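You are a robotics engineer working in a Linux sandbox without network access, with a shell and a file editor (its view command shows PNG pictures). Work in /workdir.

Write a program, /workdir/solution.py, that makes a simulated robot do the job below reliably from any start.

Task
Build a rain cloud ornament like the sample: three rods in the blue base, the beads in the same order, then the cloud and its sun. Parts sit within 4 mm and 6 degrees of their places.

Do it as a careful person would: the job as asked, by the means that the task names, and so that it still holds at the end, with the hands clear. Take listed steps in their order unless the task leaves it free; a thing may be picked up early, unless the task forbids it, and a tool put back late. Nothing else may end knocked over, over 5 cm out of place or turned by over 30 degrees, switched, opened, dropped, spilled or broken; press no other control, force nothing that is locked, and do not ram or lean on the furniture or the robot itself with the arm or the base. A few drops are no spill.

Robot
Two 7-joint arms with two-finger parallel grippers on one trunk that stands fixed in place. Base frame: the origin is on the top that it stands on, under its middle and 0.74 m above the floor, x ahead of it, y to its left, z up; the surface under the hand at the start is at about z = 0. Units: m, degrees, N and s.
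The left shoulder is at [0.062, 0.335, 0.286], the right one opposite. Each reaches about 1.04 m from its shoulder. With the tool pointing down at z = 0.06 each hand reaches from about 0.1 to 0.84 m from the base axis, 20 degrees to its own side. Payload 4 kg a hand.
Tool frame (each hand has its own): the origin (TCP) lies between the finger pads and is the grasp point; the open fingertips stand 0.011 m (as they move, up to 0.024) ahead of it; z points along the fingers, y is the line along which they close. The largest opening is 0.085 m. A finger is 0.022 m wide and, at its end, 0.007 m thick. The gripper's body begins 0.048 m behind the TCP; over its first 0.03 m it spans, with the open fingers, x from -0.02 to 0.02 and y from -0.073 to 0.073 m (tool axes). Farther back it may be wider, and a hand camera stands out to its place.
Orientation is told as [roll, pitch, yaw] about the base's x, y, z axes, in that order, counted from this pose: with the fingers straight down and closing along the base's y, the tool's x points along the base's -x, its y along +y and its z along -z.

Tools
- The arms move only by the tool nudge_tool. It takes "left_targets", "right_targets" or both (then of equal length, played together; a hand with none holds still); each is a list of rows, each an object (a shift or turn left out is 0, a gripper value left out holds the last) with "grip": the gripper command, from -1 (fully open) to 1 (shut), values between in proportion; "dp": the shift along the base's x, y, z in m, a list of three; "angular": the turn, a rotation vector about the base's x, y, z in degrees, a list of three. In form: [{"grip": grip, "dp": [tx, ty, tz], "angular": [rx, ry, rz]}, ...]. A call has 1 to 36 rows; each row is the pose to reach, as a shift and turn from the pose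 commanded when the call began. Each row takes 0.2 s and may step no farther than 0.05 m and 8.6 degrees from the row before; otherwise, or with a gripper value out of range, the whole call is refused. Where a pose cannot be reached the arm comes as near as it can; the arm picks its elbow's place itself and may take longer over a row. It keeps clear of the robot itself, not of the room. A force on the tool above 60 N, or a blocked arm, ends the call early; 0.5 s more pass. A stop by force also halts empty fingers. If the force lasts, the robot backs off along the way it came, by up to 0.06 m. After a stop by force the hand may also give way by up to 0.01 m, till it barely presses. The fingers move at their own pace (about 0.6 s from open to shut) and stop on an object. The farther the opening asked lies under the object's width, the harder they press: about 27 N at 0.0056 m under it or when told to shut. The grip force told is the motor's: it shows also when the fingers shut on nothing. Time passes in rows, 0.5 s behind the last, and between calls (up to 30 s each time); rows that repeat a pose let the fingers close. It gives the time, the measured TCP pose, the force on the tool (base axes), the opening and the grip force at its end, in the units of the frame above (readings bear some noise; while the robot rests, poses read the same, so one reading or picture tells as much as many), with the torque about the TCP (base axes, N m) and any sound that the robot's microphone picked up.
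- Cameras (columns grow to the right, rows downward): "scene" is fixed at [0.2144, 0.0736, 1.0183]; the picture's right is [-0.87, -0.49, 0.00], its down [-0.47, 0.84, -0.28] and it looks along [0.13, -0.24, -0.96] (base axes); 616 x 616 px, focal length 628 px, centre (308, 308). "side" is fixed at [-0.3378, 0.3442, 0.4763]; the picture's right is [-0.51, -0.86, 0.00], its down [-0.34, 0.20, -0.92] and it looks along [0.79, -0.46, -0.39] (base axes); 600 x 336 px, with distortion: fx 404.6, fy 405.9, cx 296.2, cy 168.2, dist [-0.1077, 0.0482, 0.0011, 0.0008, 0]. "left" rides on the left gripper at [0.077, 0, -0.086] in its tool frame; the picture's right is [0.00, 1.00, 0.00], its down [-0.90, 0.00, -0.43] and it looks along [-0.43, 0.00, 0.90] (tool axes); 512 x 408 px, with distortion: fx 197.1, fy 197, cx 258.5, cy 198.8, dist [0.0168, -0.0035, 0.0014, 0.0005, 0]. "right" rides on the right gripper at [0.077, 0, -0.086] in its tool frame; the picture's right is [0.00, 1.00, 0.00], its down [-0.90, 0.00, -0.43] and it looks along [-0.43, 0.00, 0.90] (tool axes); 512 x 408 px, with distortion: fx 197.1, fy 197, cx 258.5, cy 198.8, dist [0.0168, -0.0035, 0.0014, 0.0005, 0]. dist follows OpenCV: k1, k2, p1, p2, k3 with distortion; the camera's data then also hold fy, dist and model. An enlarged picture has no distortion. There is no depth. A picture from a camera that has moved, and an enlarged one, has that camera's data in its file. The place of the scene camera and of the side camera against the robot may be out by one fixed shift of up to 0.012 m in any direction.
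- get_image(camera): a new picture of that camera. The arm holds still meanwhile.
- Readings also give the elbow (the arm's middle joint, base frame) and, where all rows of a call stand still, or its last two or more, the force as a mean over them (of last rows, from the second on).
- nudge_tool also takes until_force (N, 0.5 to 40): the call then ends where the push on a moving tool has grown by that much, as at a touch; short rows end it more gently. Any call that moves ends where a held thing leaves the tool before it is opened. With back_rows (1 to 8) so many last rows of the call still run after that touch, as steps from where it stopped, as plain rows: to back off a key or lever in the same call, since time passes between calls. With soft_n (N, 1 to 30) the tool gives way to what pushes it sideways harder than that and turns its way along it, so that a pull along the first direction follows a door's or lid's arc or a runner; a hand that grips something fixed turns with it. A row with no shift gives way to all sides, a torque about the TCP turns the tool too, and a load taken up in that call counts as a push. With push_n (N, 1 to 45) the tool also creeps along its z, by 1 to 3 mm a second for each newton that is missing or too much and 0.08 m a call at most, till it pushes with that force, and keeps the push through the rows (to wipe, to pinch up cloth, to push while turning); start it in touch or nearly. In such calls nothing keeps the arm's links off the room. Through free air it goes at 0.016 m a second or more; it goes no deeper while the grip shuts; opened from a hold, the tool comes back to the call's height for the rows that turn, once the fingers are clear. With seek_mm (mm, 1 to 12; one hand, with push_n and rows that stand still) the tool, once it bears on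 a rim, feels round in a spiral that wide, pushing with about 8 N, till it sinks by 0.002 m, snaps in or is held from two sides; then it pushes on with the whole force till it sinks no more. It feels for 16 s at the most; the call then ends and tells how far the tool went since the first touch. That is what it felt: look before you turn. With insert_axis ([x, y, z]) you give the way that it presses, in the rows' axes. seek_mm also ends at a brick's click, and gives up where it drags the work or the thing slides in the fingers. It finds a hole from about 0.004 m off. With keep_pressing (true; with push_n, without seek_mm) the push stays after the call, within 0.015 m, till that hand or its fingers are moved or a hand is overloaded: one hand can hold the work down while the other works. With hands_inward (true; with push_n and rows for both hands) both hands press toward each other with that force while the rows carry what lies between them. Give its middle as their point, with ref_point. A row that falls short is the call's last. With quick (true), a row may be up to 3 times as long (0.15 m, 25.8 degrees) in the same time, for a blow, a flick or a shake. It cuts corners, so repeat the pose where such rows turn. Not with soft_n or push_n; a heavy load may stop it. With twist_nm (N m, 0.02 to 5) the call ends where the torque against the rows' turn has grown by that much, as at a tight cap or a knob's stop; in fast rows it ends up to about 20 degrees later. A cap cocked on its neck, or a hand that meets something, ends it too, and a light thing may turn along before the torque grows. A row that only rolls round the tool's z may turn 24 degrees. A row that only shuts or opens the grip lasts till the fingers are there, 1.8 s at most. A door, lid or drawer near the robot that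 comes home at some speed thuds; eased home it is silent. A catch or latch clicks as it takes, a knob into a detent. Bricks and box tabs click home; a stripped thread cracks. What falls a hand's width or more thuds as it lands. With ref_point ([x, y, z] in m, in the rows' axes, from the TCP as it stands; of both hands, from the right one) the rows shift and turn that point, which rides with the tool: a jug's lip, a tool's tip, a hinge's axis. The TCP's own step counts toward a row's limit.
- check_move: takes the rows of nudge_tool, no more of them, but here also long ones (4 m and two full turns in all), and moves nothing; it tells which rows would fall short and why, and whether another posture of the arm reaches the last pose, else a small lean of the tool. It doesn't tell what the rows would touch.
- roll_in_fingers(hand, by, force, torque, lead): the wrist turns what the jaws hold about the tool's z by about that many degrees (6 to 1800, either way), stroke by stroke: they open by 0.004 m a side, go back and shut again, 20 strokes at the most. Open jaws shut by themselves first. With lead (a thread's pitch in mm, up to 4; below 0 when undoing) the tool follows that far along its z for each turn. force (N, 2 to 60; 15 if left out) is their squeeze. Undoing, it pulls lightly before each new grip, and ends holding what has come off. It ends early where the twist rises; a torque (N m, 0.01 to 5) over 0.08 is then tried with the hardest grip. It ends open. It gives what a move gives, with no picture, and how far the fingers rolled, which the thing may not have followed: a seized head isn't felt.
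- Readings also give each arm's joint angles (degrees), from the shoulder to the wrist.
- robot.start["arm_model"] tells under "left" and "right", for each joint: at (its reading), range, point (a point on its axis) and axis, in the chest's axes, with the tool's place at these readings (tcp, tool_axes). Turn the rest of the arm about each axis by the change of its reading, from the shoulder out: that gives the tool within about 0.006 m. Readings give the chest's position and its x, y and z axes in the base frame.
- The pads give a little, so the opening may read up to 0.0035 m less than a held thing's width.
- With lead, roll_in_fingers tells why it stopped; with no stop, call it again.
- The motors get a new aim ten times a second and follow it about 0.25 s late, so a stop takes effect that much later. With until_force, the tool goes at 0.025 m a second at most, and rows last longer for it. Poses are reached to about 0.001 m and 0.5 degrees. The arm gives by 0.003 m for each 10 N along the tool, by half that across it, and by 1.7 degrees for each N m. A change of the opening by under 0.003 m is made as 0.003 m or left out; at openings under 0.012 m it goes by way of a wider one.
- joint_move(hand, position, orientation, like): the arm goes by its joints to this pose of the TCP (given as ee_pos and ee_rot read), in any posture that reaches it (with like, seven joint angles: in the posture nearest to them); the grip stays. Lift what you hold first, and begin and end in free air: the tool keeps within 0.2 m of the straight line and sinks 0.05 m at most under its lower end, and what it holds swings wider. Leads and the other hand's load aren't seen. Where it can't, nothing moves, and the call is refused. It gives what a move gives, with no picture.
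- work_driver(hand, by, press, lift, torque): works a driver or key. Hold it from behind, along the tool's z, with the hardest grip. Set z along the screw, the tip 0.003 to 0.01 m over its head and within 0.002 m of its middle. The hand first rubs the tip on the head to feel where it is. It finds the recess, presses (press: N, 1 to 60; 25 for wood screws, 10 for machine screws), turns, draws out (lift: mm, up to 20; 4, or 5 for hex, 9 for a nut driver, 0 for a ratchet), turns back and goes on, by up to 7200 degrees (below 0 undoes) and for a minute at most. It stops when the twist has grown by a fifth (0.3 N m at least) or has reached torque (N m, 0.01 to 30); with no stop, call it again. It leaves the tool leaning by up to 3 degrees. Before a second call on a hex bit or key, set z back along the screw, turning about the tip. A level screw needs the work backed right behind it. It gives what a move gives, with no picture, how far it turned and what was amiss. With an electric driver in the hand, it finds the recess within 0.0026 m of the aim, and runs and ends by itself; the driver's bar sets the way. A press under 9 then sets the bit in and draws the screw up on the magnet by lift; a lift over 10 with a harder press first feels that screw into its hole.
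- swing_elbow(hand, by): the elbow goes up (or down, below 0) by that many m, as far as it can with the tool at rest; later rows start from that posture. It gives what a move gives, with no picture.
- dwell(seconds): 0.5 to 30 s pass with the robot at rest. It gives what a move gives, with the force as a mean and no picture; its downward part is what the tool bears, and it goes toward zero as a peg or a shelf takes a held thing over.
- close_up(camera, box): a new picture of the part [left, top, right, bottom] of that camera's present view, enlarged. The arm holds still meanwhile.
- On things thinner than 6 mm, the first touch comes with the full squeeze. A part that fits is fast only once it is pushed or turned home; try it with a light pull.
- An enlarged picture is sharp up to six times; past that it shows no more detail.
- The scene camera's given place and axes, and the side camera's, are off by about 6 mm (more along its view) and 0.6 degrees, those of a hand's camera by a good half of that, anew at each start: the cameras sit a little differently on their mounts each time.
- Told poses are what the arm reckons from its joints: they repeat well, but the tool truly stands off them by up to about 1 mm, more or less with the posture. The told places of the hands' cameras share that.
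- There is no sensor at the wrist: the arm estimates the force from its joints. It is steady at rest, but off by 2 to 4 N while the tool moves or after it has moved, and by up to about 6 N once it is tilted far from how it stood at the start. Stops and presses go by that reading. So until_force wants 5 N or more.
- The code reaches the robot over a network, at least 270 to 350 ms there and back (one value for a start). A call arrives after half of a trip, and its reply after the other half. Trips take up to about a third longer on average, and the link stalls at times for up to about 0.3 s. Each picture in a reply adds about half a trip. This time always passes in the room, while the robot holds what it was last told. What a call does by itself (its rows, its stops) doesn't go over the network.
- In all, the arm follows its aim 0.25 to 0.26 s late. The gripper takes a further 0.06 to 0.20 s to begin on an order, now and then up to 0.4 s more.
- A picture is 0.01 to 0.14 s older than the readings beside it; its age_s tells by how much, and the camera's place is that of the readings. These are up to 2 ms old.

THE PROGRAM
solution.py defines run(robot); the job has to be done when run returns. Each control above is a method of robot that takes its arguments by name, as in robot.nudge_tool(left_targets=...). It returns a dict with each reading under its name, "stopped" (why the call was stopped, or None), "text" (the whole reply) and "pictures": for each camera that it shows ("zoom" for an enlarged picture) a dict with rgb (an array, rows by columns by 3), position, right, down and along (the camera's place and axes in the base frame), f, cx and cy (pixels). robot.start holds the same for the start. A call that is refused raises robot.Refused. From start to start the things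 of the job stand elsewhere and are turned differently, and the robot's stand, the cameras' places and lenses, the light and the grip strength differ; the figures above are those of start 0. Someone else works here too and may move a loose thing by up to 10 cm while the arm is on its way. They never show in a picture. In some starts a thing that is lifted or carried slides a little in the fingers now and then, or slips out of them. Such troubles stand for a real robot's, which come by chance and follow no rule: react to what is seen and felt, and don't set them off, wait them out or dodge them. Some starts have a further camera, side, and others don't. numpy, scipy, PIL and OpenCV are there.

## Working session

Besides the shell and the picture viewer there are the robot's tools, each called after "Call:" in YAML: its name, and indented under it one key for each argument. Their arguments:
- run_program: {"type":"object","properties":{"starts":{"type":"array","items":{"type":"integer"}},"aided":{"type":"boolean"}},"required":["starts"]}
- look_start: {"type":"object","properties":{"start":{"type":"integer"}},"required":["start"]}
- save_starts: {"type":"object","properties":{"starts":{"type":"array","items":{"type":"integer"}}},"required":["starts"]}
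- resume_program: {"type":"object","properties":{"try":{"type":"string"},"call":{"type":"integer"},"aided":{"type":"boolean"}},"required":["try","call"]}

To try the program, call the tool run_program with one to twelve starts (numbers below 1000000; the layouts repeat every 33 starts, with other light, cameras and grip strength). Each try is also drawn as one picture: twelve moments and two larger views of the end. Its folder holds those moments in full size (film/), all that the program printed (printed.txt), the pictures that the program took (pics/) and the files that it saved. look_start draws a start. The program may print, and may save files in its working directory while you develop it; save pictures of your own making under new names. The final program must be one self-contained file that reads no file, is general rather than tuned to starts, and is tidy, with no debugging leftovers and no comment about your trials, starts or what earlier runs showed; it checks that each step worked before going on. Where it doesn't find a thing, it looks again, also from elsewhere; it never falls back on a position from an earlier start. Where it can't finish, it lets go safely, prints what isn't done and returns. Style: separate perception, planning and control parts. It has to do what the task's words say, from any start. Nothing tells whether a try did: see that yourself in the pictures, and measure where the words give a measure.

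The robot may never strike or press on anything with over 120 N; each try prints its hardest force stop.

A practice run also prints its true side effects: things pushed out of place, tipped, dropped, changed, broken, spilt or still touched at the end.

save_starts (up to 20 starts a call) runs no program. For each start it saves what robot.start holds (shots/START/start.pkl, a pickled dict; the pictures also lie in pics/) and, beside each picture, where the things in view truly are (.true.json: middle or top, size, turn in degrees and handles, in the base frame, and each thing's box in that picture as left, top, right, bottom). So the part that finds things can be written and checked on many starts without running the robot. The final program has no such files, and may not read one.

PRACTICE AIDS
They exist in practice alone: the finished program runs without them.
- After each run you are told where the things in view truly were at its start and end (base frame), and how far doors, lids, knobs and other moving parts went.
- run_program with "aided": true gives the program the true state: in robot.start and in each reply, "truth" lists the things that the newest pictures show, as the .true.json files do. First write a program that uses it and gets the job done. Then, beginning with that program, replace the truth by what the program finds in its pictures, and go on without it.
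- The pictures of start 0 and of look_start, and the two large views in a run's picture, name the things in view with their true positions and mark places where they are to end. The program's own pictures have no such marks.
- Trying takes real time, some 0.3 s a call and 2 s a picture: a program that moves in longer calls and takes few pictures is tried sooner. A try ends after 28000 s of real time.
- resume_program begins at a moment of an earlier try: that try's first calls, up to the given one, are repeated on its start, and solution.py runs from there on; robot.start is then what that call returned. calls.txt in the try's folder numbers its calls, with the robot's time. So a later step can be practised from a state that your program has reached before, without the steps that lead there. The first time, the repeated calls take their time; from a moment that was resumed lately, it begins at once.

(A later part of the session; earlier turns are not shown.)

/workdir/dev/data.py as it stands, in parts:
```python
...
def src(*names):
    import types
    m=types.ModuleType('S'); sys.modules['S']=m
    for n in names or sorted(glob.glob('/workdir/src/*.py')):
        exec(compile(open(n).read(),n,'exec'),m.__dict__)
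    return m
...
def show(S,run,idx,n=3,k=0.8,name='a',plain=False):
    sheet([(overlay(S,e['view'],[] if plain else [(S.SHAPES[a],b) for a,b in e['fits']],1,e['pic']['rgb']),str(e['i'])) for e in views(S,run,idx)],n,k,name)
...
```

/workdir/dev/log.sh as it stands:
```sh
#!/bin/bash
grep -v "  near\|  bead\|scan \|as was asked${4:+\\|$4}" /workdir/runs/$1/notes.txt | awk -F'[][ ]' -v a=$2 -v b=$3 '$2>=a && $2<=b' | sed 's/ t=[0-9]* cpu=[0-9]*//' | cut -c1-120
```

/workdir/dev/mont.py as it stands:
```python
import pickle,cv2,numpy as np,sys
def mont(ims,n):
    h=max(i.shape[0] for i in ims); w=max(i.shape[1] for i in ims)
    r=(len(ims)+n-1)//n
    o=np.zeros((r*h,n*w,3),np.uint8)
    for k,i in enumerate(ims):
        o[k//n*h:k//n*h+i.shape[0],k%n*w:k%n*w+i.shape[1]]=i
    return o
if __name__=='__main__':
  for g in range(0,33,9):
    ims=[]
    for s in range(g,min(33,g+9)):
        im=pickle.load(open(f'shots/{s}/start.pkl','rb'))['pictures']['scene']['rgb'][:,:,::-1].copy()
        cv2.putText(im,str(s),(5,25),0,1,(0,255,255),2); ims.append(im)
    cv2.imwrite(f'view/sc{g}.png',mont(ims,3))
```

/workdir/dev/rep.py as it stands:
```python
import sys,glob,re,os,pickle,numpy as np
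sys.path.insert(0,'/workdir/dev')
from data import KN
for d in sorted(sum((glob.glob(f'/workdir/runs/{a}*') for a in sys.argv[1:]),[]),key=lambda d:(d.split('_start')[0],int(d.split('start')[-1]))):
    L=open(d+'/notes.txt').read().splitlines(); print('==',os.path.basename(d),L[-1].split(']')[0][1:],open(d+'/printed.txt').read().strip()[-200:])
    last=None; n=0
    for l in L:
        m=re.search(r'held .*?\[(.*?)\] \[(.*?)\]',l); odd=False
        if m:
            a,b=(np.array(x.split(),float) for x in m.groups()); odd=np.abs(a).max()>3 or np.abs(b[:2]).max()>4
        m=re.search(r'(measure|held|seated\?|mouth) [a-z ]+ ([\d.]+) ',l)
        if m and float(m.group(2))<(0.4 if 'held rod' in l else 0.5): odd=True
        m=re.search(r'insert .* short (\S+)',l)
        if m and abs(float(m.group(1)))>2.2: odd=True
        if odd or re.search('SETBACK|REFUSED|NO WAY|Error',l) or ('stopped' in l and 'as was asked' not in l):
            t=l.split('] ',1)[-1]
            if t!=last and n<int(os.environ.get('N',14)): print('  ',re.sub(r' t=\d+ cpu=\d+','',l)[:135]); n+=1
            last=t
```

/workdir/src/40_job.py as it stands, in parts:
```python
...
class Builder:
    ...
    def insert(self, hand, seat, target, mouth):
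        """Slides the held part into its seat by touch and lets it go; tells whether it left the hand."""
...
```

```bash
cd /workdir && N=9 python dev/rep.py 023; ls runs/023_start100; cat > dev/ends.py <<'E'
import sys,glob,os,re,cv2; sys.path.insert(0,'/workdir/dev')
from mont import mont
ims=[]
for d in sorted(sum((glob.glob(f'/workdir/runs/{a}*') for a in sys.argv[1:]),[])):
    fs=sorted(glob.glob(d+'/pics/*.png'),key=lambda f:int(os.path.basename(f).split('_')[0]))
    im=cv2.resize(cv2.imread(fs[-1]),(400,319),interpolation=cv2.INTER_AREA); cv2.putText(im,d.split('start')[-1],(4,18),0,0.6,(0,0,255),2); ims.append(im)
cv2.imwrite('/workdir/view/a.png',mont(ims,4))
E
python dev/ends.py 023
```

```text
== 023_start100 391 t=675 cpu=59 The ornament is built.
   [386] REFUSED joint_move it found no way there; nothing moved
   [391] seated? blue bead 0.49 32 [ 0.1  0.5 -0.3] [-0.1 -0.2 -0. ]
   [391] seated? blue bead 0.49 32 [-0.3 -2.  -0.3] [-0.2  0.3  0.1]
   [391] seated? sun 0.46 228 [ 0.1 -0.1 -0.8] [-1.   0.6 -0.7]
== 023_start101 402 t=706 cpu=64 The ornament is built.
   [172] held blue bead 0.8 68 [ 4.  -0.3 -0.9] [ 1.9  0.9 -0.6] w 0.0232
   [400] seated? teal bead 0.48 33 [-2.4 -1.1 -0.4] [-0.2  0.7 -0. ]
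   [400] seated? blue bead 0.41 34 [-2.2 -0.2 -1. ] [-0.6  0.6 -0. ]
== 023_start102 381 t=681 cpu=33 The ornament is built.
   [130] SETBACK the fingers did not close on the teal bead
   [377] seated? blue bead 0.31 39 [ 0.1 -2.1 -1.9] [-2.2 -0.2  0.1]
   [381] seated? blue bead 0.49 31 [-0.3 -0.8 -0.4] [-0.5  0.2 -0. ]
== 023_start103 368 t=602 cpu=37 The ornament is built.
== 023_start104 393 t=623 cpu=34 The ornament is built.
   [238] SETBACK the fingers did not close on the teal bead
   [350] held cloud 0.79 143 [-4.8  0.2 15.5] [-0.3 10.2  0. ] w 0.0144
   [382] insert sun lift 0 depth 11.2 short 2.8 False
   [388] seated? blue bead 0.4 33 [-0.6  1.1 -1. ] [-0.1 -0.3 -0. ]
== 023_start105 473 t=833 cpu=47 The ornament is built.
   [90] held rod 0.37 58 [ 3.4 -0.1 14.3] [ 0.3  2.1 -0. ] w 0.0056
   [93] insert rod lift 0 depth -11.6 short 35.6 False
   [99] held rod 0.67 62 [-4.7  0.6 10.3] [-0.6 -2.8  0. ] w 0.0056
   [120] stopped joint_move stopped (right hand): the held thing left the tool; the commanded pose is now the measured one
   [120] SETBACK the right arm did not get through
   [126] seated? rod 0.19 33 [-1.2 -1.  -2.5] [ 0.5 -0.4  0. ]
   [128] seated? rod 0.0 34 [0. 0. 0.] [0. 0. 0.]
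   [242] measure blue bead 0.1 44 [ 19.8 -16.5  13.7] z 13.5 lean 97
   [242] SETBACK the blue bead is not where it was
== 023_start106 362 t=594 cpu=34 The ornament is built.
   [356] insert sun lift 0 depth 17.5 short -3.5 False
== 023_start107 375 t=613 cpu=33 The ornament is built.
   [305] measure blue bead 0.01 76 [4.1 8.2 0. ] z -0.0 lean 0
   [305] SETBACK the blue bead is not where it was
   [375] seated? blue bead 0.45 25 [-1.8 -1.4 -0.6] [-0.1  0.3  0.1]
== 023_start108 382 t=636 cpu=39 The ornament is built.
   [64] REFUSED joint_move it found no way there; nothing moved
   [268] held white bead 0.8 67 [-0.3 -2.1  3.6] [12.8  0.7  0.2] w 0.0228
   [299] insert teal bead lift 30 depth -1.7 short 52.7 False
   [382] seated? blue bead 0.46 32 [-0.3  1.  -1.3] [0.2 0.1 0. ]
== 023_start109 387 t=641 cpu=32 The ornament is built.
   [46] REFUSED joint_move it found no way there; nothing moved
   [315] SETBACK the cloud is not where it was
== 023_start110 377 t=623 cpu=28 The ornament is built.
calls.pkl
calls.txt
film
film.png
notes.txt
pics
printed.txt
solution.py
```

View /workdir/view/a.png

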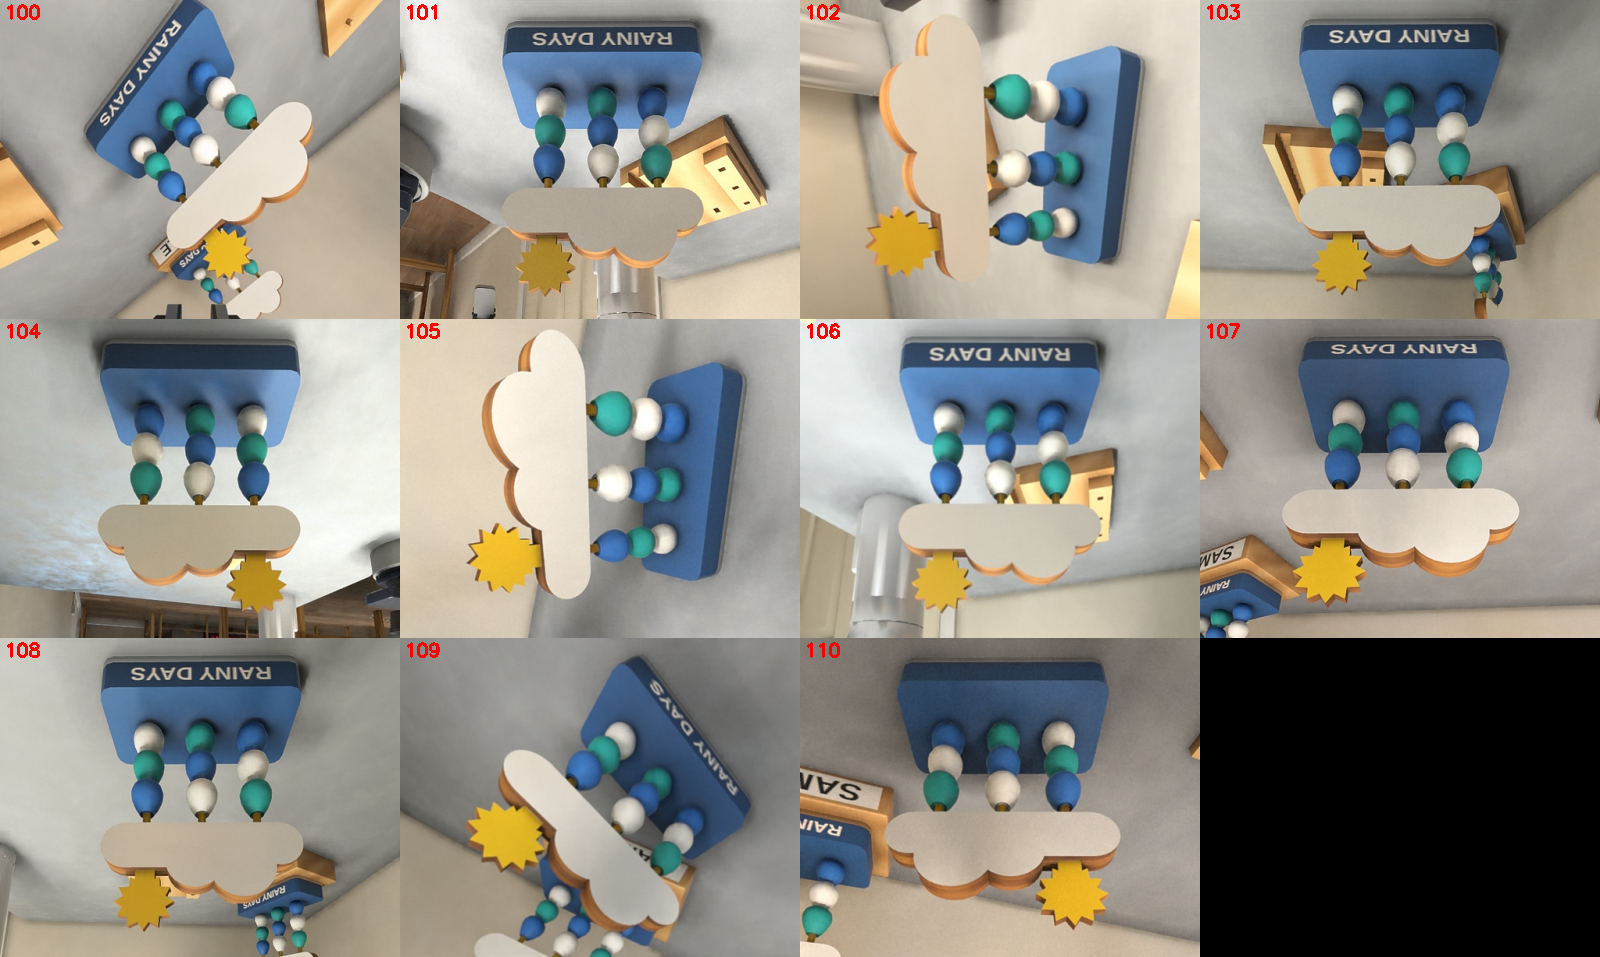

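```bash
cd /workdir && dev/log.sh 023_start102 122 140 'near|held' | cut -c1-150; echo; dev/log.sh 023_start104 230 246 'near|held' | cut -c1-150
```

```text
[122] seated? rod 0.8 34 [-0.7 -1.  -0.4] [ 1.  -0.6  0.1]
[122] PLAN teal bead right 3.8 slant 13 open 0.041 [421.9 299.1  12.2]
[126] measure teal bead 0.92 68 [-0.4 -1.3  0.5] z 0.1 lean 1
[129] grip 0.0 [-0.5 -0.4  0.1]
[130] SETBACK the fingers did not close on the teal bead
[136] PLAN teal bead right 3.7 slant 12 open 0.041 [453.4 221.4  12. ]
[140] measure teal bead 0.92 68 [0.6 0.2 0.6] z 0.1 lean 1

[234] measure teal bead 0.9 74 [-0.2  0.3 -0.3] z -0.5 lean 1
[237] grip 0.0 [ 0.4  0.  -0.1]
[238] SETBACK the fingers did not close on the teal bead
[244] PLAN teal bead left 2.2 slant 11 open 0.041 [ 285.1 -227.    12.3]
```

Call:
run_program:
  starts: [111,112,113,114,115,116,117,118,119,120,121]

```text
start 111: the program ran to its end; ended at 815 s after 448 calls; force stops 0; side effects: none; picture: runs/024_start111/film.png
truly, at the start (base frame, m): ornament base middle [0.229, -0.226, 0.015], turned 8.0 degrees; raindrop bead middle [0.38, -0.115, 0.014], turned -71.0 degrees; raindrop bead middle [0.471, 0.184, 0.014], turned 117.0 degrees; raindrop bead middle [0.238, 0.094, 0.026], turned -79.0 degrees; raindrop bead middle [0.272, -0.104, 0.014], turned -57.0 degrees; raindrop bead middle [0.417, -0.032, 0.014], turned 66.0 degrees; raindrop bead middle [0.371, -0.002, 0.014], turned 83.0 degrees; raindrop bead middle [0.459, 0.059, 0.014], turned -122.0 degrees; raindrop bead middle [0.206, -0.14, 0.014], turned -82.0 degrees; raindrop bead middle [0.348, -0.253, 0.014], turned -24.0 degrees; brass rod middle [0.361, -0.373, 0.076], turned -119.0 degrees; brass rod middle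 [0.34, -0.412, 0.076], turned -119.0 degrees; brass rod middle [0.318, -0.451, 0.076], turned -119.0 degrees; plywood cloud middle [0.47, -0.377, 0.029], turned -31.0 degrees; plywood sun middle [0.269, -0.447, 0.039], turned -119.0 degrees; rod holder middle [0.291, -0.397, 0.02], turned -119.0 degrees
truly, at the end (base frame, m): ornament base middle [0.229, -0.226, 0.015], turned 8.0 degrees; raindrop bead middle [0.229, -0.227, 0.071], turned -64.0 degrees; raindrop bead middle [0.271, -0.221, 0.044], turned -1.0 degrees; raindrop bead middle [0.271, -0.22, 0.071], turned -85.0 degrees; raindrop bead middle [0.229, -0.226, 0.044], turned -69.0 degrees; raindrop bead middle [0.188, -0.233, 0.044], turned 87.0 degrees; raindrop bead middle [0.188, -0.233, 0.071], turned 87.0 degrees; raindrop bead middle [0.229, -0.226, 0.098], turned -127.0 degrees; raindrop bead middle [0.188, -0.233, 0.098], turned -138.0 degrees; raindrop bead middle [0.272, -0.22, 0.098], turned -39.0 degrees; brass rod middle [0.229, -0.226, 0.072], turned -112.0 degrees; brass rod middle [0.187, -0.233, 0.072], turned -99.0 degrees; brass rod middle [0.271, -0.22, 0.072], turned -66.0 degrees; plywood cloud middle [0.23, -0.226, 0.151], turned 9.0 degrees; plywood sun middle [0.271, -0.219, 0.172], turned -172.0 degrees; bead board middle [0.231, 0.072, 0.01], turned -61.0 degrees
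The ornament is built.

start 112: the program ran to its end; ended at 659 s after 399 calls; force stops 0; side effects: none; picture: runs/024_start112/film.png
truly, at the start (base frame, m): ornament base middle [0.149, -0.188, 0.015], turned -5.0 degrees; raindrop bead middle [0.436, -0.03, 0.014], turned 33.0 degrees; raindrop bead middle [0.479, 0.085, 0.014], turned -15.0 degrees; raindrop bead middle [0.323, 0.162, 0.026], turned -73.0 degrees; raindrop bead middle [0.316, -0.186, 0.014], turned 76.0 degrees; raindrop bead middle [0.447, -0.109, 0.014], turned 172.0 degrees; raindrop bead middle [0.252, -0.096, 0.014], turned 172.0 degrees; raindrop bead middle [0.325, -0.014, 0.014], turned -41.0 degrees; raindrop bead middle [0.376, 0.214, 0.014], turned 110.0 degrees; raindrop bead middle [0.474, -0.195, 0.014], turned 17.0 degrees; brass rod middle [0.5, -0.311, 0.076], turned -117.0 degrees; brass rod middle [0.48, -0.351, 0.076], turned -117.0 degrees; brass rod middle [0.459, -0.391, 0.076], turned -117.0 degrees; plywood cloud middle [0.198, -0.356, 0.029], turned -132.0 degrees; plywood sun middle [0.41, -0.389, 0.039], turned -117.0 degrees; bead board middle [0.367, 0.097, 0.01], turned -94.0 degrees
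truly, at the end (base frame, m): ornament base middle [0.149, -0.188, 0.015], turned -5.0 degrees; raindrop bead middle [0.191, -0.192, 0.098], turned 35.0 degrees; raindrop bead middle [0.191, -0.192, 0.044], turned 0.0 degrees; raindrop bead middle [0.107, -0.184, 0.098], turned 173.0 degrees; raindrop bead middle [0.149, -0.188, 0.044], turned 89.0 degrees; raindrop bead middle [0.148, -0.188, 0.071], turned 145.0 degrees; raindrop bead middle [0.149, -0.188, 0.098], turned -163.0 degrees; raindrop bead middle [0.107, -0.184, 0.071], turned -37.0 degrees; raindrop bead middle [0.191, -0.193, 0.071], turned 125.0 degrees; raindrop bead middle [0.106, -0.184, 0.044], turned 11.0 degrees; brass rod middle [0.149, -0.188, 0.072], turned -170.0 degrees; brass rod middle [0.107, -0.184, 0.072], turned -125.0 degrees; brass rod middle [0.191, -0.192, 0.072], turned -156.0 degrees; plywood cloud middle [0.15, -0.188, 0.151], turned -5.0 degrees; plywood sun middle [0.191, -0.191, 0.172], turned 174.0 degrees; rod holder middle [0.431, -0.337, 0.02], turned -117.0 degrees
The ornament is built.

start 113: the program ran to its end; ended at 669 s after 383 calls; force stops 0; side effects: none; picture: runs/024_start113/film.png
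truly, at the start (base frame, m): ornament base middle [0.337, 0.22, 0.015], turned 170.0 degrees; raindrop bead middle [0.215, -0.137, 0.014], turned 159.0 degrees; raindrop bead middle [-0.024, 0.156, 0.014], turned 75.0 degrees; raindrop bead middle [0.189, 0.119, 0.026], turned -144.0 degrees; raindrop bead middle [0.366, 0.028, 0.014], turned 101.0 degrees; raindrop bead middle [0.236, 0.001, 0.014], turned 159.0 degrees; raindrop bead middle [0.298, -0.057, 0.014], turned -142.0 degrees; raindrop bead middle [0.406, -0.11, 0.014], turned -79.0 degrees; raindrop bead middle [0.181, -0.082, 0.014], turned 152.0 degrees; raindrop bead middle [0.264, -0.241, 0.014], turned 60.0 degrees; brass rod middle [0.464, -0.227, 0.076], turned -68.0 degrees; brass rod middle [0.481, -0.269, 0.076], turned -68.0 degrees; brass rod middle [0.497, -0.31, 0.076], turned -68.0 degrees; plywood cloud middle [0.55, -0.148, 0.029], turned -175.0 degrees; plywood sun middle [0.463, -0.345, 0.039], turned -68.0 degrees; rod holder middle [0.438, -0.296, 0.02], turned -68.0 degrees
truly, at the end (base frame, m): ornament base middle [0.337, 0.22, 0.015], turned 170.0 degrees; raindrop bead middle [0.297, 0.228, 0.098], turned -126.0 degrees; raindrop bead middle [0.296, 0.227, 0.044], turned 52.0 degrees; raindrop bead middle [0.297, 0.228, 0.071], turned -169.0 degrees; raindrop bead middle [0.337, 0.22, 0.044], turned 102.0 degrees; raindrop bead middle [0.338, 0.22, 0.071], turned 148.0 degrees; raindrop bead middle [0.38, 0.213, 0.071], turned -96.0 degrees; raindrop bead middle [0.338, 0.221, 0.098], turned -78.0 degrees; raindrop bead middle [0.38, 0.213, 0.098], turned -157.0 degrees; raindrop bead middle [0.379, 0.213, 0.044], turned 111.0 degrees; brass rod middle [0.338, 0.22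, 0.072], turned 19.0 degrees; brass rod middle [0.38, 0.213, 0.072], turned -57.0 degrees; brass rod middle [0.297, 0.228, 0.072], turned -26.0 degrees; plywood cloud middle [0.338, 0.221, 0.151], turned 170.0 degrees; plywood sun middle [0.298, 0.228, 0.172], turned -10.0 degrees; bead board middle [0.159, 0.116, 0.01], turned -50.0 degrees
The ornament is built.

start 114: the program ran to its end; ended at 637 s after 386 calls; force stops 0; side effects: none; picture: runs/024_start114/film.png
truly, at the start (base frame, m): ornament base middle [0.328, 0.024, 0.015], turned 35.0 degrees; raindrop bead middle [0.022, 0.146, 0.014], turned 150.0 degrees; raindrop bead middle [0.115, 0.202, 0.014], turned -2.0 degrees; raindrop bead middle [0.089, 0.085, 0.026], turned 103.0 degrees; raindrop bead middle [0.214, 0.034, 0.014], turned -129.0 degrees; raindrop bead middle [0.051, 0.221, 0.014], turned 104.0 degrees; raindrop bead middle [0.194, 0.166, 0.014], turned -146.0 degrees; raindrop bead middle [0.199, -0.048, 0.014], turned -57.0 degrees; raindrop bead middle [0.227, 0.131, 0.01], turned 120.0 degrees; raindrop bead middle [0.351, -0.162, 0.014], turned 176.0 degrees; brass rod middle [0.453, -0.163, 0.076], turned -25.0 degrees; brass rod middle [0.494, -0.183, 0.076], turned -25.0 degrees; brass rod middle [0.534, -0.202, 0.076], turned -25.0 degrees; plywood cloud middle [0.261, -0.171, 0.029], turned 140.0 degrees; plywood sun middle [0.533, -0.251, 0.039], turned -25.0 degrees; rod holder middle [0.481, -0.232, 0.02], turned -25.0 degrees
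truly, at the end (base frame, m): ornament base middle [0.328, 0.024, 0.015], turned 35.0 degrees; raindrop bead middle [0.294, 0.0, 0.044], turned 83.0 degrees; raindrop bead middle [0.363, 0.049, 0.044], turned 178.0 degrees; raindrop bead middle [0.294, 0.0, 0.098], turned 109.0 degrees; raindrop bead middle [0.328, 0.024, 0.044], turned 150.0 degrees; raindrop bead middle [0.362, 0.048, 0.098], turned 34.0 degrees; raindrop bead middle [0.328, 0.025, 0.098], turned 169.0 degrees; raindrop bead middle [0.294, 0.0, 0.071], turned -92.0 degrees; raindrop bead middle [0.363, 0.048, 0.071], turned -117.0 degrees; raindrop bead middle [0.329, 0.024, 0.071], turned -162.0 degrees; brass rod middle [0.328, 0.024, 0.072], turned 5.0 degrees; brass rod middle [0.294, 0.0, 0.072], turned 5.0 degrees; brass rod middle [0.363, 0.048, 0.072], turned 21.0 degrees; plywood cloud middle [0.329, 0.025, 0.151], turned 35.0 degrees; plywood sun middle [0.363, 0.049, 0.172], turned 35.0 degrees; bead board middle [0.103, 0.088, 0.01], turned -45.0 degrees
The ornament is built.

start 115: the program ran to its end; ended at 649 s after 379 calls; force stops 0; side effects: none; picture: runs/024_start115/film.png
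truly, at the start (base frame, m): ornament base middle [0.419, -0.116, 0.015], turned -25.0 degrees; raindrop bead middle [0.281, 0.21, 0.014], turned -62.0 degrees; raindrop bead middle [0.471, -0.012, 0.014], turned -69.0 degrees; raindrop bead middle [0.371, 0.218, 0.014], turned 82.0 degrees; raindrop bead middle [0.187, 0.024, 0.026], turned -157.0 degrees; raindrop bead middle [0.211, -0.196, 0.014], turned -46.0 degrees; raindrop bead middle [0.233, 0.142, 0.014], turned -30.0 degrees; raindrop bead middle [0.22, 0.195, 0.014], turned -55.0 degrees; raindrop bead middle [0.313, -0.022, 0.011], turned 55.0 degrees; raindrop bead middle [0.246, -0.117, 0.014], turned -92.0 degrees; brass rod middle [0.326, -0.337, 0.076], turned -120.0 degrees; brass rod middle [0.304, -0.376, 0.076], turned -120.0 degrees; brass rod middle [0.281, -0.415, 0.076], turned -120.0 degrees; plywood cloud middle [0.462, -0.277, 0.029], turned -111.0 degrees; plywood sun middle [0.232, -0.41, 0.039], turned -120.0 degrees; sample ornament middle [0.617, -0.216, 0.121], turned -63.0 degrees
truly, at the end (base frame, m): ornament base middle [0.419, -0.116, 0.015], turned -25.0 degrees; raindrop bead middle [0.419, -0.117, 0.071], turned -82.0 degrees; raindrop bead middle [0.418, -0.116, 0.098], turned -85.0 degrees; raindrop bead middle [0.419, -0.117, 0.044], turned 42.0 degrees; raindrop bead middle [0.381, -0.098, 0.098], turned -140.0 degrees; raindrop bead middle [0.381, -0.099, 0.044], turned -30.0 degrees; raindrop bead middle [0.381, -0.098, 0.071], turned -5.0 degrees; raindrop bead middle [0.457, -0.134, 0.044], turned -118.0 degrees; raindrop bead middle [0.457, -0.134, 0.071], turned 45.0 degrees; raindrop bead middle [0.457, -0.134, 0.098], turned -48.0 degrees; brass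 rod middle [0.419, -0.116, 0.072], turned -85.0 degrees; brass rod middle [0.381, -0.098, 0.072], turned -115.0 degrees; brass rod middle [0.457, -0.134, 0.072], turned -70.0 degrees; plywood cloud middle [0.42, -0.117, 0.151], turned -25.0 degrees; plywood sun middle [0.457, -0.134, 0.172], turned -25.0 degrees; sample ornament middle [0.617, -0.216, 0.121], turned -63.0 degrees
The ornament is built.

start 116: the program ran to its end; ended at 656 s after 375 calls; force stops 0; side effects: none; picture: runs/024_start116/film.png
truly, at the start (base frame, m): ornament base middle [0.366, -0.154, 0.015], turned 62.0 degrees; raindrop bead middle [0.208, 0.147, 0.01], turned -36.0 degrees; raindrop bead middle [0.084, 0.069, 0.014], turned -24.0 degrees; raindrop bead middle [0.251, 0.078, 0.014], turned -60.0 degrees; raindrop bead middle [0.091, 0.006, 0.026], turned 96.0 degrees; raindrop bead middle [0.264, 0.128, 0.014], turned -75.0 degrees; raindrop bead middle [0.188, 0.027, 0.026], turned -96.0 degrees; raindrop bead middle [0.234, -0.071, 0.014], turned 63.0 degrees; raindrop bead middle [0.092, 0.13, 0.014], turned 122.0 degrees; raindrop bead middle [0.246, -0.26, 0.014], turned 104.0 degrees; brass rod middle [0.463, -0.27, 0.076], turned -67.0 degrees; brass rod middle [0.481, -0.312, 0.076], turned -67.0 degrees; brass rod middle [0.498, -0.353, 0.076], turned -67.0 degrees; plywood cloud middle [0.576, -0.233, 0.029], turned 9.0 degrees; plywood sun middle [0.465, -0.389, 0.039], turned -67.0 degrees; sample ornament middle [0.641, -0.053, 0.121], turned -33.0 degrees
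truly, at the end (base frame, m): ornament base middle [0.366, -0.154, 0.015], turned 62.0 degrees; raindrop bead middle [0.387, -0.117, 0.098], turned 172.0 degrees; raindrop bead middle [0.386, -0.117, 0.044], turned -86.0 degrees; raindrop bead middle [0.366, -0.154, 0.044], turned -78.0 degrees; raindrop bead middle [0.386, -0.117, 0.071], turned 129.0 degrees; raindrop bead middle [0.366, -0.153, 0.071], turned -101.0 degrees; raindrop bead middle [0.367, -0.154, 0.098], turned -125.0 degrees; raindrop bead middle [0.347, -0.191, 0.071], turned 14.0 degrees; raindrop bead middle [0.346, -0.191, 0.098], turned 54.0 degrees; raindrop bead middle [0.347, -0.191, 0.044], turned 80.0 degrees; brass rod middle [0.346, -0.191, 0.072], turned -43.0 degrees; brass rod middle [0.366, -0.154, 0.072], turned -13.0 degrees; brass rod middle [0.386, -0.117, 0.072], turned -27.0 degrees; plywood cloud middle [0.368, -0.153, 0.151], turned 62.0 degrees; plywood sun middle [0.387, -0.118, 0.172], turned -119.0 degrees; bead board middle [0.173, 0.018, 0.01], turned -45.0 degrees
The ornament is built.

start 117: the program ran to its end; ended at 627 s after 385 calls; force stops 0; side effects: none; picture: runs/024_start117/film.png
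truly, at the start (base frame, m): ornament base middle [0.321, -0.237, 0.015], turned 75.0 degrees; raindrop bead middle [0.124, 0.127, 0.014], turned 132.0 degrees; raindrop bead middle [0.049, 0.069, 0.014], turned -50.0 degrees; raindrop bead middle [0.069, 0.117, 0.014], turned 57.0 degrees; raindrop bead middle [0.208, 0.164, 0.014], turned 140.0 degrees; raindrop bead middle [0.184, 0.015, 0.014], turned -33.0 degrees; raindrop bead middle [0.293, -0.117, 0.014], turned 113.0 degrees; raindrop bead middle [0.404, -0.063, 0.014], turned -4.0 degrees; raindrop bead middle [0.38, -0.02, 0.014], turned -139.0 degrees; raindrop bead middle [0.329, 0.018, 0.014], turned 136.0 degrees; brass rod middle [0.549, -0.213, 0.076], turned -51.0 degrees; brass rod middle [0.578, -0.247, 0.076], turned -51.0 degrees; brass rod middle [0.606, -0.282, 0.076], turned -51.0 degrees; plywood cloud middle [0.432, -0.105, 0.029], turned 52.0 degrees; plywood sun middle [0.584, -0.326, 0.039], turned -51.0 degrees; rod holder middle [0.546, -0.287, 0.02], turned -51.0 degrees
truly, at the end (base frame, m): ornament base middle [0.321, -0.237, 0.015], turned 75.0 degrees; raindrop bead middle [0.31, -0.278, 0.044], turned 157.0 degrees; raindrop bead middle [0.332, -0.197, 0.044], turned -54.0 degrees; raindrop bead middle [0.332, -0.197, 0.071], turned -18.0 degrees; raindrop bead middle [0.311, -0.277, 0.098], turned 115.0 degrees; raindrop bead middle [0.333, -0.197, 0.098], turned -50.0 degrees; raindrop bead middle [0.322, -0.237, 0.098], turned 125.0 degrees; raindrop bead middle [0.311, -0.277, 0.071], turned -45.0 degrees; raindrop bead middle [0.321, -0.237, 0.044], turned -125.0 degrees; raindrop bead middle [0.322, -0.238, 0.071], turned 86.0 degrees; brass rod middle [0.322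, -0.237, 0.072], turned -30.0 degrees; brass rod middle [0.311, -0.278, 0.072], turned -14.0 degrees; brass rod middle [0.332, -0.197, 0.072], turned -30.0 degrees; plywood cloud middle [0.322, -0.236, 0.151], turned 75.0 degrees; plywood sun middle [0.333, -0.196, 0.172], turned -104.0 degrees; bead board middle [0.154, -0.073, 0.01], turned -31.0 degrees
The ornament is built.

start 118: the program ran to its end; ended at 661 s after 392 calls; force stops 0; side effects: none; picture: runs/024_start118/film.png
truly, at the start (base frame, m): ornament base middle [0.359, -0.12, 0.015], turned -92.0 degrees; raindrop bead middle [0.393, 0.2, 0.014], turned -87.0 degrees; raindrop bead middle [0.43, 0.059, 0.014], turned 100.0 degrees; raindrop bead middle [0.183, -0.029, 0.01], turned 93.0 degrees; raindrop bead middle [0.195, 0.182, 0.014], turned -117.0 degrees; raindrop bead middle [0.24, -0.168, 0.014], turned 134.0 degrees; raindrop bead middle [0.455, 0.108, 0.014], turned 62.0 degrees; raindrop bead middle [0.276, -0.08, 0.014], turned -25.0 degrees; raindrop bead middle [0.289, 0.236, 0.014], turned 57.0 degrees; raindrop bead middle [0.456, -0.026, 0.014], turned 9.0 degrees; brass rod middle [0.334, -0.379, 0.076], turned -122.0 degrees; brass rod middle [0.31, -0.417, 0.076], turned -122.0 degrees; brass rod middle [0.286, -0.455, 0.076], turned -122.0 degrees; plywood cloud middle [0.506, -0.131, 0.029], turned -154.0 degrees; plywood sun middle [0.238, -0.448, 0.039], turned -122.0 degrees; sample ornament middle [0.628, -0.298, 0.121], turned -111.0 degrees
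truly, at the end (base frame, m): ornament base middle [0.359, -0.12, 0.015], turned -92.0 degrees; raindrop bead middle [0.361, -0.079, 0.044], turned -111.0 degrees; raindrop bead middle [0.36, -0.121, 0.098], turned 102.0 degrees; raindrop bead middle [0.357, -0.163, 0.071], turned 147.0 degrees; raindrop bead middle [0.361, -0.078, 0.098], turned -161.0 degrees; raindrop bead middle [0.357, -0.163, 0.098], turned 141.0 degrees; raindrop bead middle [0.36, -0.078, 0.071], turned 79.0 degrees; raindrop bead middle [0.358, -0.162, 0.044], turned -63.0 degrees; raindrop bead middle [0.359, -0.12, 0.044], turned 10.0 degrees; raindrop bead middle [0.36, -0.121, 0.071], turned -17.0 degrees; brass rod middle [0.359, -0.121, 0.072], turned -108.0 degrees; brass rod middle [0.361, -0.078, 0.072], turned -93.0 degrees; brass rod middle [0.357, -0.163, 0.072], turned -47.0 degrees; plywood cloud middle [0.36, -0.122, 0.151], turned -92.0 degrees; plywood sun middle [0.358, -0.163, 0.172], turned -92.0 degrees; bead board middle [0.254, 0.082, 0.01], turned -100.0 degrees
The ornament is built.

start 119: the program ran to its end; ended at 634 s after 381 calls; force stops 0; side effects: none; picture: runs/024_start119/film.png
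truly, at the start (base frame, m): ornament base middle [0.312, -0.095, 0.015], turned 105.0 degrees; raindrop bead middle [0.281, 0.217, 0.026], turned -16.0 degrees; raindrop bead middle [0.303, 0.302, 0.014], turned -6.0 degrees; raindrop bead middle [0.188, -0.028, 0.014], turned 15.0 degrees; raindrop bead middle [0.399, -0.127, 0.014], turned 141.0 degrees; raindrop bead middle [0.41, 0.287, 0.014], turned -101.0 degrees; raindrop bead middle [0.376, 0.336, 0.014], turned -115.0 degrees; raindrop bead middle [0.228, 0.309, 0.014], turned 37.0 degrees; raindrop bead middle [0.435, 0.006, 0.014], turned -121.0 degrees; raindrop bead middle [0.445, -0.072, 0.014], turned -33.0 degrees; brass rod middle [0.444, -0.259, 0.076], turned -107.0 degrees; brass rod middle [0.43, -0.302, 0.076], turned -107.0 degrees; brass rod middle [0.417, -0.345, 0.076], turned -107.0 degrees; plywood cloud middle [0.171, -0.233, 0.029], turned -95.0 degrees; plywood sun middle [0.369, -0.351, 0.039], turned -107.0 degrees; rod holder middle [0.38, -0.297, 0.02], turned -107.0 degrees
truly, at the end (base frame, m): ornament base middle [0.312, -0.095, 0.015], turned 105.0 degrees; raindrop bead middle [0.323, -0.135, 0.044], turned -77.0 degrees; raindrop bead middle [0.323, -0.135, 0.071], turned 7.0 degrees; raindrop bead middle [0.323, -0.136, 0.098], turned 38.0 degrees; raindrop bead middle [0.301, -0.054, 0.071], turned -148.0 degrees; raindrop bead middle [0.302, -0.054, 0.098], turned -52.0 degrees; raindrop bead middle [0.301, -0.054, 0.044], turned -105.0 degrees; raindrop bead middle [0.312, -0.094, 0.098], turned 28.0 degrees; raindrop bead middle [0.312, -0.095, 0.044], turned -87.0 degrees; raindrop bead middle [0.312, -0.095, 0.071], turned 4.0 degrees; brass rod middle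 [0.301, -0.054, 0.072], turned -103.0 degrees; brass rod middle [0.312, -0.095, 0.072], turned -61.0 degrees; brass rod middle [0.323, -0.135, 0.072], turned -43.0 degrees; plywood cloud middle [0.313, -0.094, 0.151], turned 105.0 degrees; plywood sun middle [0.302, -0.054, 0.172], turned -74.0 degrees; rod holder middle [0.38, -0.297, 0.02], turned -107.0 degrees
The ornament is built.

start 120: the program ran to its end; ended at 614 s after 385 calls; force stops 0; side effects: none; picture: runs/024_start120/film.png
truly, at the start (base frame, m): ornament base middle [0.415, -0.189, 0.015], turned -170.0 degrees; raindrop bead middle [0.309, -0.03, 0.014], turned -16.0 degrees; raindrop bead middle [0.446, 0.147, 0.014], turned -81.0 degrees; raindrop bead middle [0.289, -0.076, 0.014], turned 64.0 degrees; raindrop bead middle [0.265, -0.147, 0.014], turned 147.0 degrees; raindrop bead middle [0.411, -0.081, 0.014], turned 34.0 degrees; raindrop bead middle [0.197, -0.203, 0.014], turned -67.0 degrees; raindrop bead middle [0.451, -0.287, 0.014], turned -180.0 degrees; raindrop bead middle [0.361, 0.171, 0.026], turned -134.0 degrees; raindrop bead middle [0.361, -0.013, 0.014], turned -76.0 degrees; brass rod middle [0.285, -0.299, 0.076], turned -69.0 degrees; brass rod middle [0.301, -0.341, 0.076], turned -69.0 degrees; brass rod middle [0.316, -0.383, 0.076], turned -69.0 degrees; plywood cloud middle [0.521, -0.382, 0.029], turned 54.0 degrees; plywood sun middle [0.281, -0.417, 0.039], turned -69.0 degrees; bead board middle [0.319, 0.103, 0.01], turned -82.0 degrees
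truly, at the end (base frame, m): ornament base middle [0.415, -0.189, 0.015], turned -170.0 degrees; raindrop bead middle [0.374, -0.195, 0.098], turned 23.0 degrees; raindrop bead middle [0.416, -0.189, 0.098], turned -99.0 degrees; raindrop bead middle [0.457, -0.181, 0.098], turned 41.0 degrees; raindrop bead middle [0.374, -0.196, 0.071], turned -166.0 degrees; raindrop bead middle [0.415, -0.188, 0.071], turned -4.0 degrees; raindrop bead middle [0.374, -0.196, 0.044], turned -42.0 degrees; raindrop bead middle [0.457, -0.181, 0.071], turned -148.0 degrees; raindrop bead middle [0.415, -0.188, 0.044], turned 165.0 degrees; raindrop bead middle [0.457, -0.181, 0.044], turned -91.0 degrees; brass rod middle [0.374, -0.196, 0.072], turned -64.0 degrees; brass rod middle [0.457, -0.181, 0.072], turned -21.0 degrees; brass rod middle [0.415, -0.188, 0.072], turned -20.0 degrees; plywood cloud middle [0.415, -0.188, 0.151], turned -170.0 degrees; plywood sun middle [0.375, -0.195, 0.172], turned 10.0 degrees; sample ornament middle [0.631, -0.153, 0.121], turned -105.0 degrees
The ornament is built.

start 121: the program ran to its end; ended at 665 s after 391 calls; force stops 0; side effects: none; picture: runs/024_start121/film.png
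truly, at the start (base frame, m): ornament base middle [0.187, -0.195, 0.015], turned 137.0 degrees; raindrop bead middle [0.403, -0.016, 0.014], turned 48.0 degrees; raindrop bead middle [0.252, 0.007, 0.026], turned -21.0 degrees; raindrop bead middle [0.166, 0.152, 0.014], turned -135.0 degrees; raindrop bead middle [0.282, -0.044, 0.014], turned 83.0 degrees; raindrop bead middle [0.379, 0.165, 0.014], turned -91.0 degrees; raindrop bead middle [0.328, -0.157, 0.014], turned -92.0 degrees; raindrop bead middle [0.349, -0.274, 0.014], turned -28.0 degrees; raindrop bead middle [0.419, -0.161, 0.014], turned 136.0 degrees; raindrop bead middle [0.352, -0.096, 0.014], turned 52.0 degrees; brass rod middle [0.306, -0.362, 0.076], turned -89.0 degrees; brass rod middle [0.306, -0.407, 0.076], turned -89.0 degrees; brass rod middle [0.307, -0.452, 0.076], turned -89.0 degrees; plywood cloud middle [0.392, -0.582, 0.029], turned 77.0 degrees; plywood sun middle [0.263, -0.473, 0.039], turned -89.0 degrees; sample ornament middle [0.593, -0.377, 0.121], turned -91.0 degrees
truly, at the end (base frame, m): ornament base middle [0.187, -0.195, 0.015], turned 137.0 degrees; raindrop bead middle [0.218, -0.224, 0.044], turned 23.0 degrees; raindrop bead middle [0.157, -0.166, 0.044], turned -47.0 degrees; raindrop bead middle [0.157, -0.167, 0.071], turned 99.0 degrees; raindrop bead middle [0.217, -0.224, 0.098], turned 88.0 degrees; raindrop bead middle [0.157, -0.167, 0.098], turned -115.0 degrees; raindrop bead middle [0.187, -0.195, 0.098], turned -96.0 degrees; raindrop bead middle [0.218, -0.224, 0.071], turned -26.0 degrees; raindrop bead middle [0.188, -0.195, 0.044], turned 132.0 degrees; raindrop bead middle [0.187, -0.195, 0.071], turned 45.0 degrees; brass rod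 middle [0.187, -0.195, 0.072], turned -103.0 degrees; brass rod middle [0.218, -0.224, 0.072], turned -59.0 degrees; brass rod middle [0.157, -0.167, 0.072], turned 1.0 degrees; plywood cloud middle [0.187, -0.195, 0.151], turned 136.0 degrees; plywood sun middle [0.158, -0.167, 0.172], turned 136.0 degrees; rod holder middle [0.257, -0.418, 0.02], turned -89.0 degrees
Not done: sun (not seen in its place)
```

```bash
cd /workdir && N=7 python dev/rep.py 024 | cut -c1-120; grep 'seated? sun' runs/024_start121/notes.txt; grep -h 'seated? sun' runs/02[34]*/notes.txt | awk '{printf $6" "}'; python - <<'E'
import sys,re; sys.path.insert(0,'/workdir/dev')
from data import *
S=src()
idx=[int(re.match(r'\[(\d+)',l).group(1)) for l in open('runs/024_start121/notes.txt') if 'seated? sun' in l]
show(S,'024_start121',idx,3,1)
E
```

```text
== 024_start111 446 t=812 cpu=61 The ornament is built.
   [273] stopped joint_move stopped (left hand): the held thing left the tool; the commanded pose is now the measured on
   [273] SETBACK the left arm did not get through
   [278] seated? white bead 0.08 70 [-3.2 -2.3  1.7] [-0.2 -0.6 -0. ]
   [281] seated? white bead 0.07 70 [3.5 1.8 1.7] [0.3 0.7 0. ]
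   [302] stopped joint_move stopped (right hand): the held thing left the tool; the commanded pose is now the measured o
   [302] SETBACK the right arm did not get through
   [305] seated? white bead 0.07 71 [-3.1 -2.3  1.3] [-0.9 -0.4  0. ]
== 024_start112 397 t=655 cpu=35 The ornament is built.
   [97] held rod 0.37 60 [-1.9  0.1  2.3] [-0.1 -1.8  0.1] w 0.0057
   [196] held white bead 0.81 67 [-0.1  0.6 -0.6] [-4.4  1.7 -0.7] w 0.0232
   [394] seated? blue bead 0.41 33 [ 1.5  0.5 -1. ] [ 0.1 -0.3  0.1]
== 024_start113 381 t=666 cpu=34 The ornament is built.
   [381] seated? sun 0.48 227 [ 2.4  1.  -1.3] [-0.3  0.2 -0.2]
== 024_start114 384 t=634 cpu=38 The ornament is built.
   [56] stopped nudge_tool stopped in row 4 (right hand): the held thing left the tool; the commanded pose is now the me
   [56] SETBACK the rod did not come along
   [298] REFUSED joint_move it found no way there; nothing moved
== 024_start115 377 t=645 cpu=40 The ornament is built.
   [252] held teal bead 0.83 75 [-0.8 -0.6 -1.1] [ 4.3 -0.5  3.8] w 0.0244
   [377] seated? sun 0.43 227 [-0.1 -0.2 -1.1] [-1.   0.2 -0.5]
== 024_start116 373 t=652 cpu=38 The ornament is built.
== 024_start117 383 t=623 cpu=32 The ornament is built.
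   [63] held rod 0.39 58 [ 5.  -0.2 13. ] [ 0.4  3.  -0. ] w 0.0056
   [66] insert rod lift 0 depth -11.3 short 35.3 False
   [72] held rod 0.46 58 [-1.6 -1.  -3.5] [ 0.5 -0.8 -0. ] w 0.0056
   [76] insert rod lift 0 depth 0.1 short 23.9 False
   [82] held rod 0.49 58 [-6.5  1.  -2.4] [-0.5 -3.8  0. ] w 0.0056
   [88] insert rod lift 0 depth 21.7 short 2.3 False
   [307] held teal bead 0.74 66 [-0.3  1.1 -0.9] [-7.2  0.   2.6] w 0.0227
== 024_start118 390 t=658 cpu=46 The ornament is built.
   [199] SETBACK the fingers did not close on the blue bead
== 024_start119 379 t=630 cpu=36 The ornament is built.
   [194] measure blue bead 0.26 46 [ 0.3 -5.7 15. ] z 27.6 lean 103
   [194] SETBACK the blue bead is not where it was
   [211] held blue bead 0.79 67 [ 0.4 -0.7 -1.2] [ 4.2  1.4 -1.9] w 0.023
   [255] held teal bead 0.81 70 [ 3.4 -0.2 -1.5] [1.5 0.6 1.2] w 0.023
== 024_start120 383 t=610 cpu=35 The ornament is built.
   [192] SETBACK the fingers did not close on the blue bead
   [378] seated? teal bead 0.41 36 [-0.3  2.3 -1.1] [ 0.5 -0.1  0.1]
   [378] seated? blue bead 0.33 33 [-0.9  1.3 -1.5] [-0.1  0.2 -0. ]
   [378] seated? sun 0.48 219 [ 0.9 -0.1 -1.7] [ 0.3 -0.2  0.3]
== 024_start121 389 t=662 cpu=36 Not done: sun (not seen in its place)
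   [136] SETBACK the fingers did not close on the teal bead
   [197] held white bead 0.8 68 [-3.8 -0.3 -0.5] [ 1.9 -1.6  0.3] w 0.0232
   [386] seated? sun 0.41 230 [ 0.3 -0.3 -1.2] [ 0.1 -0.4 -0.3]
   [389] seated? sun 0.07 228 [ 1.4 -0.8 -0.9] [ 0.2  0.2 -0. ]
[383 t=644 cpu=36] seated? sun 0.59 110 [ 1.6  0.  -0.2] [ 0.   0.2 -0.3]
[386 t=654 cpu=36] seated? sun 0.41 230 [ 0.3 -0.3 -1.2] [ 0.1 -0.4 -0.3]
[389 t=662 cpu=36] seated? sun 0.07 228 [ 1.4 -0.8 -0.9] [ 0.2  0.2 -0. ]
0.82 0.46 0.8 0.65 0.71 0.67 0.85 0.54 0.92 0.5 0.72 0.61 0.87 0.5 0.8 0.65 0.82 0.54 0.81 0.61 0.76 0.62 0.73 0.45 0.61 0.62 0.89 0.48 0.67 0.52 0.68 0.43 0.73 0.53 0.7 0.45 0.75 0.55 0.87 0.62 0.84 0.48 0.59 0.41 0.07 
```

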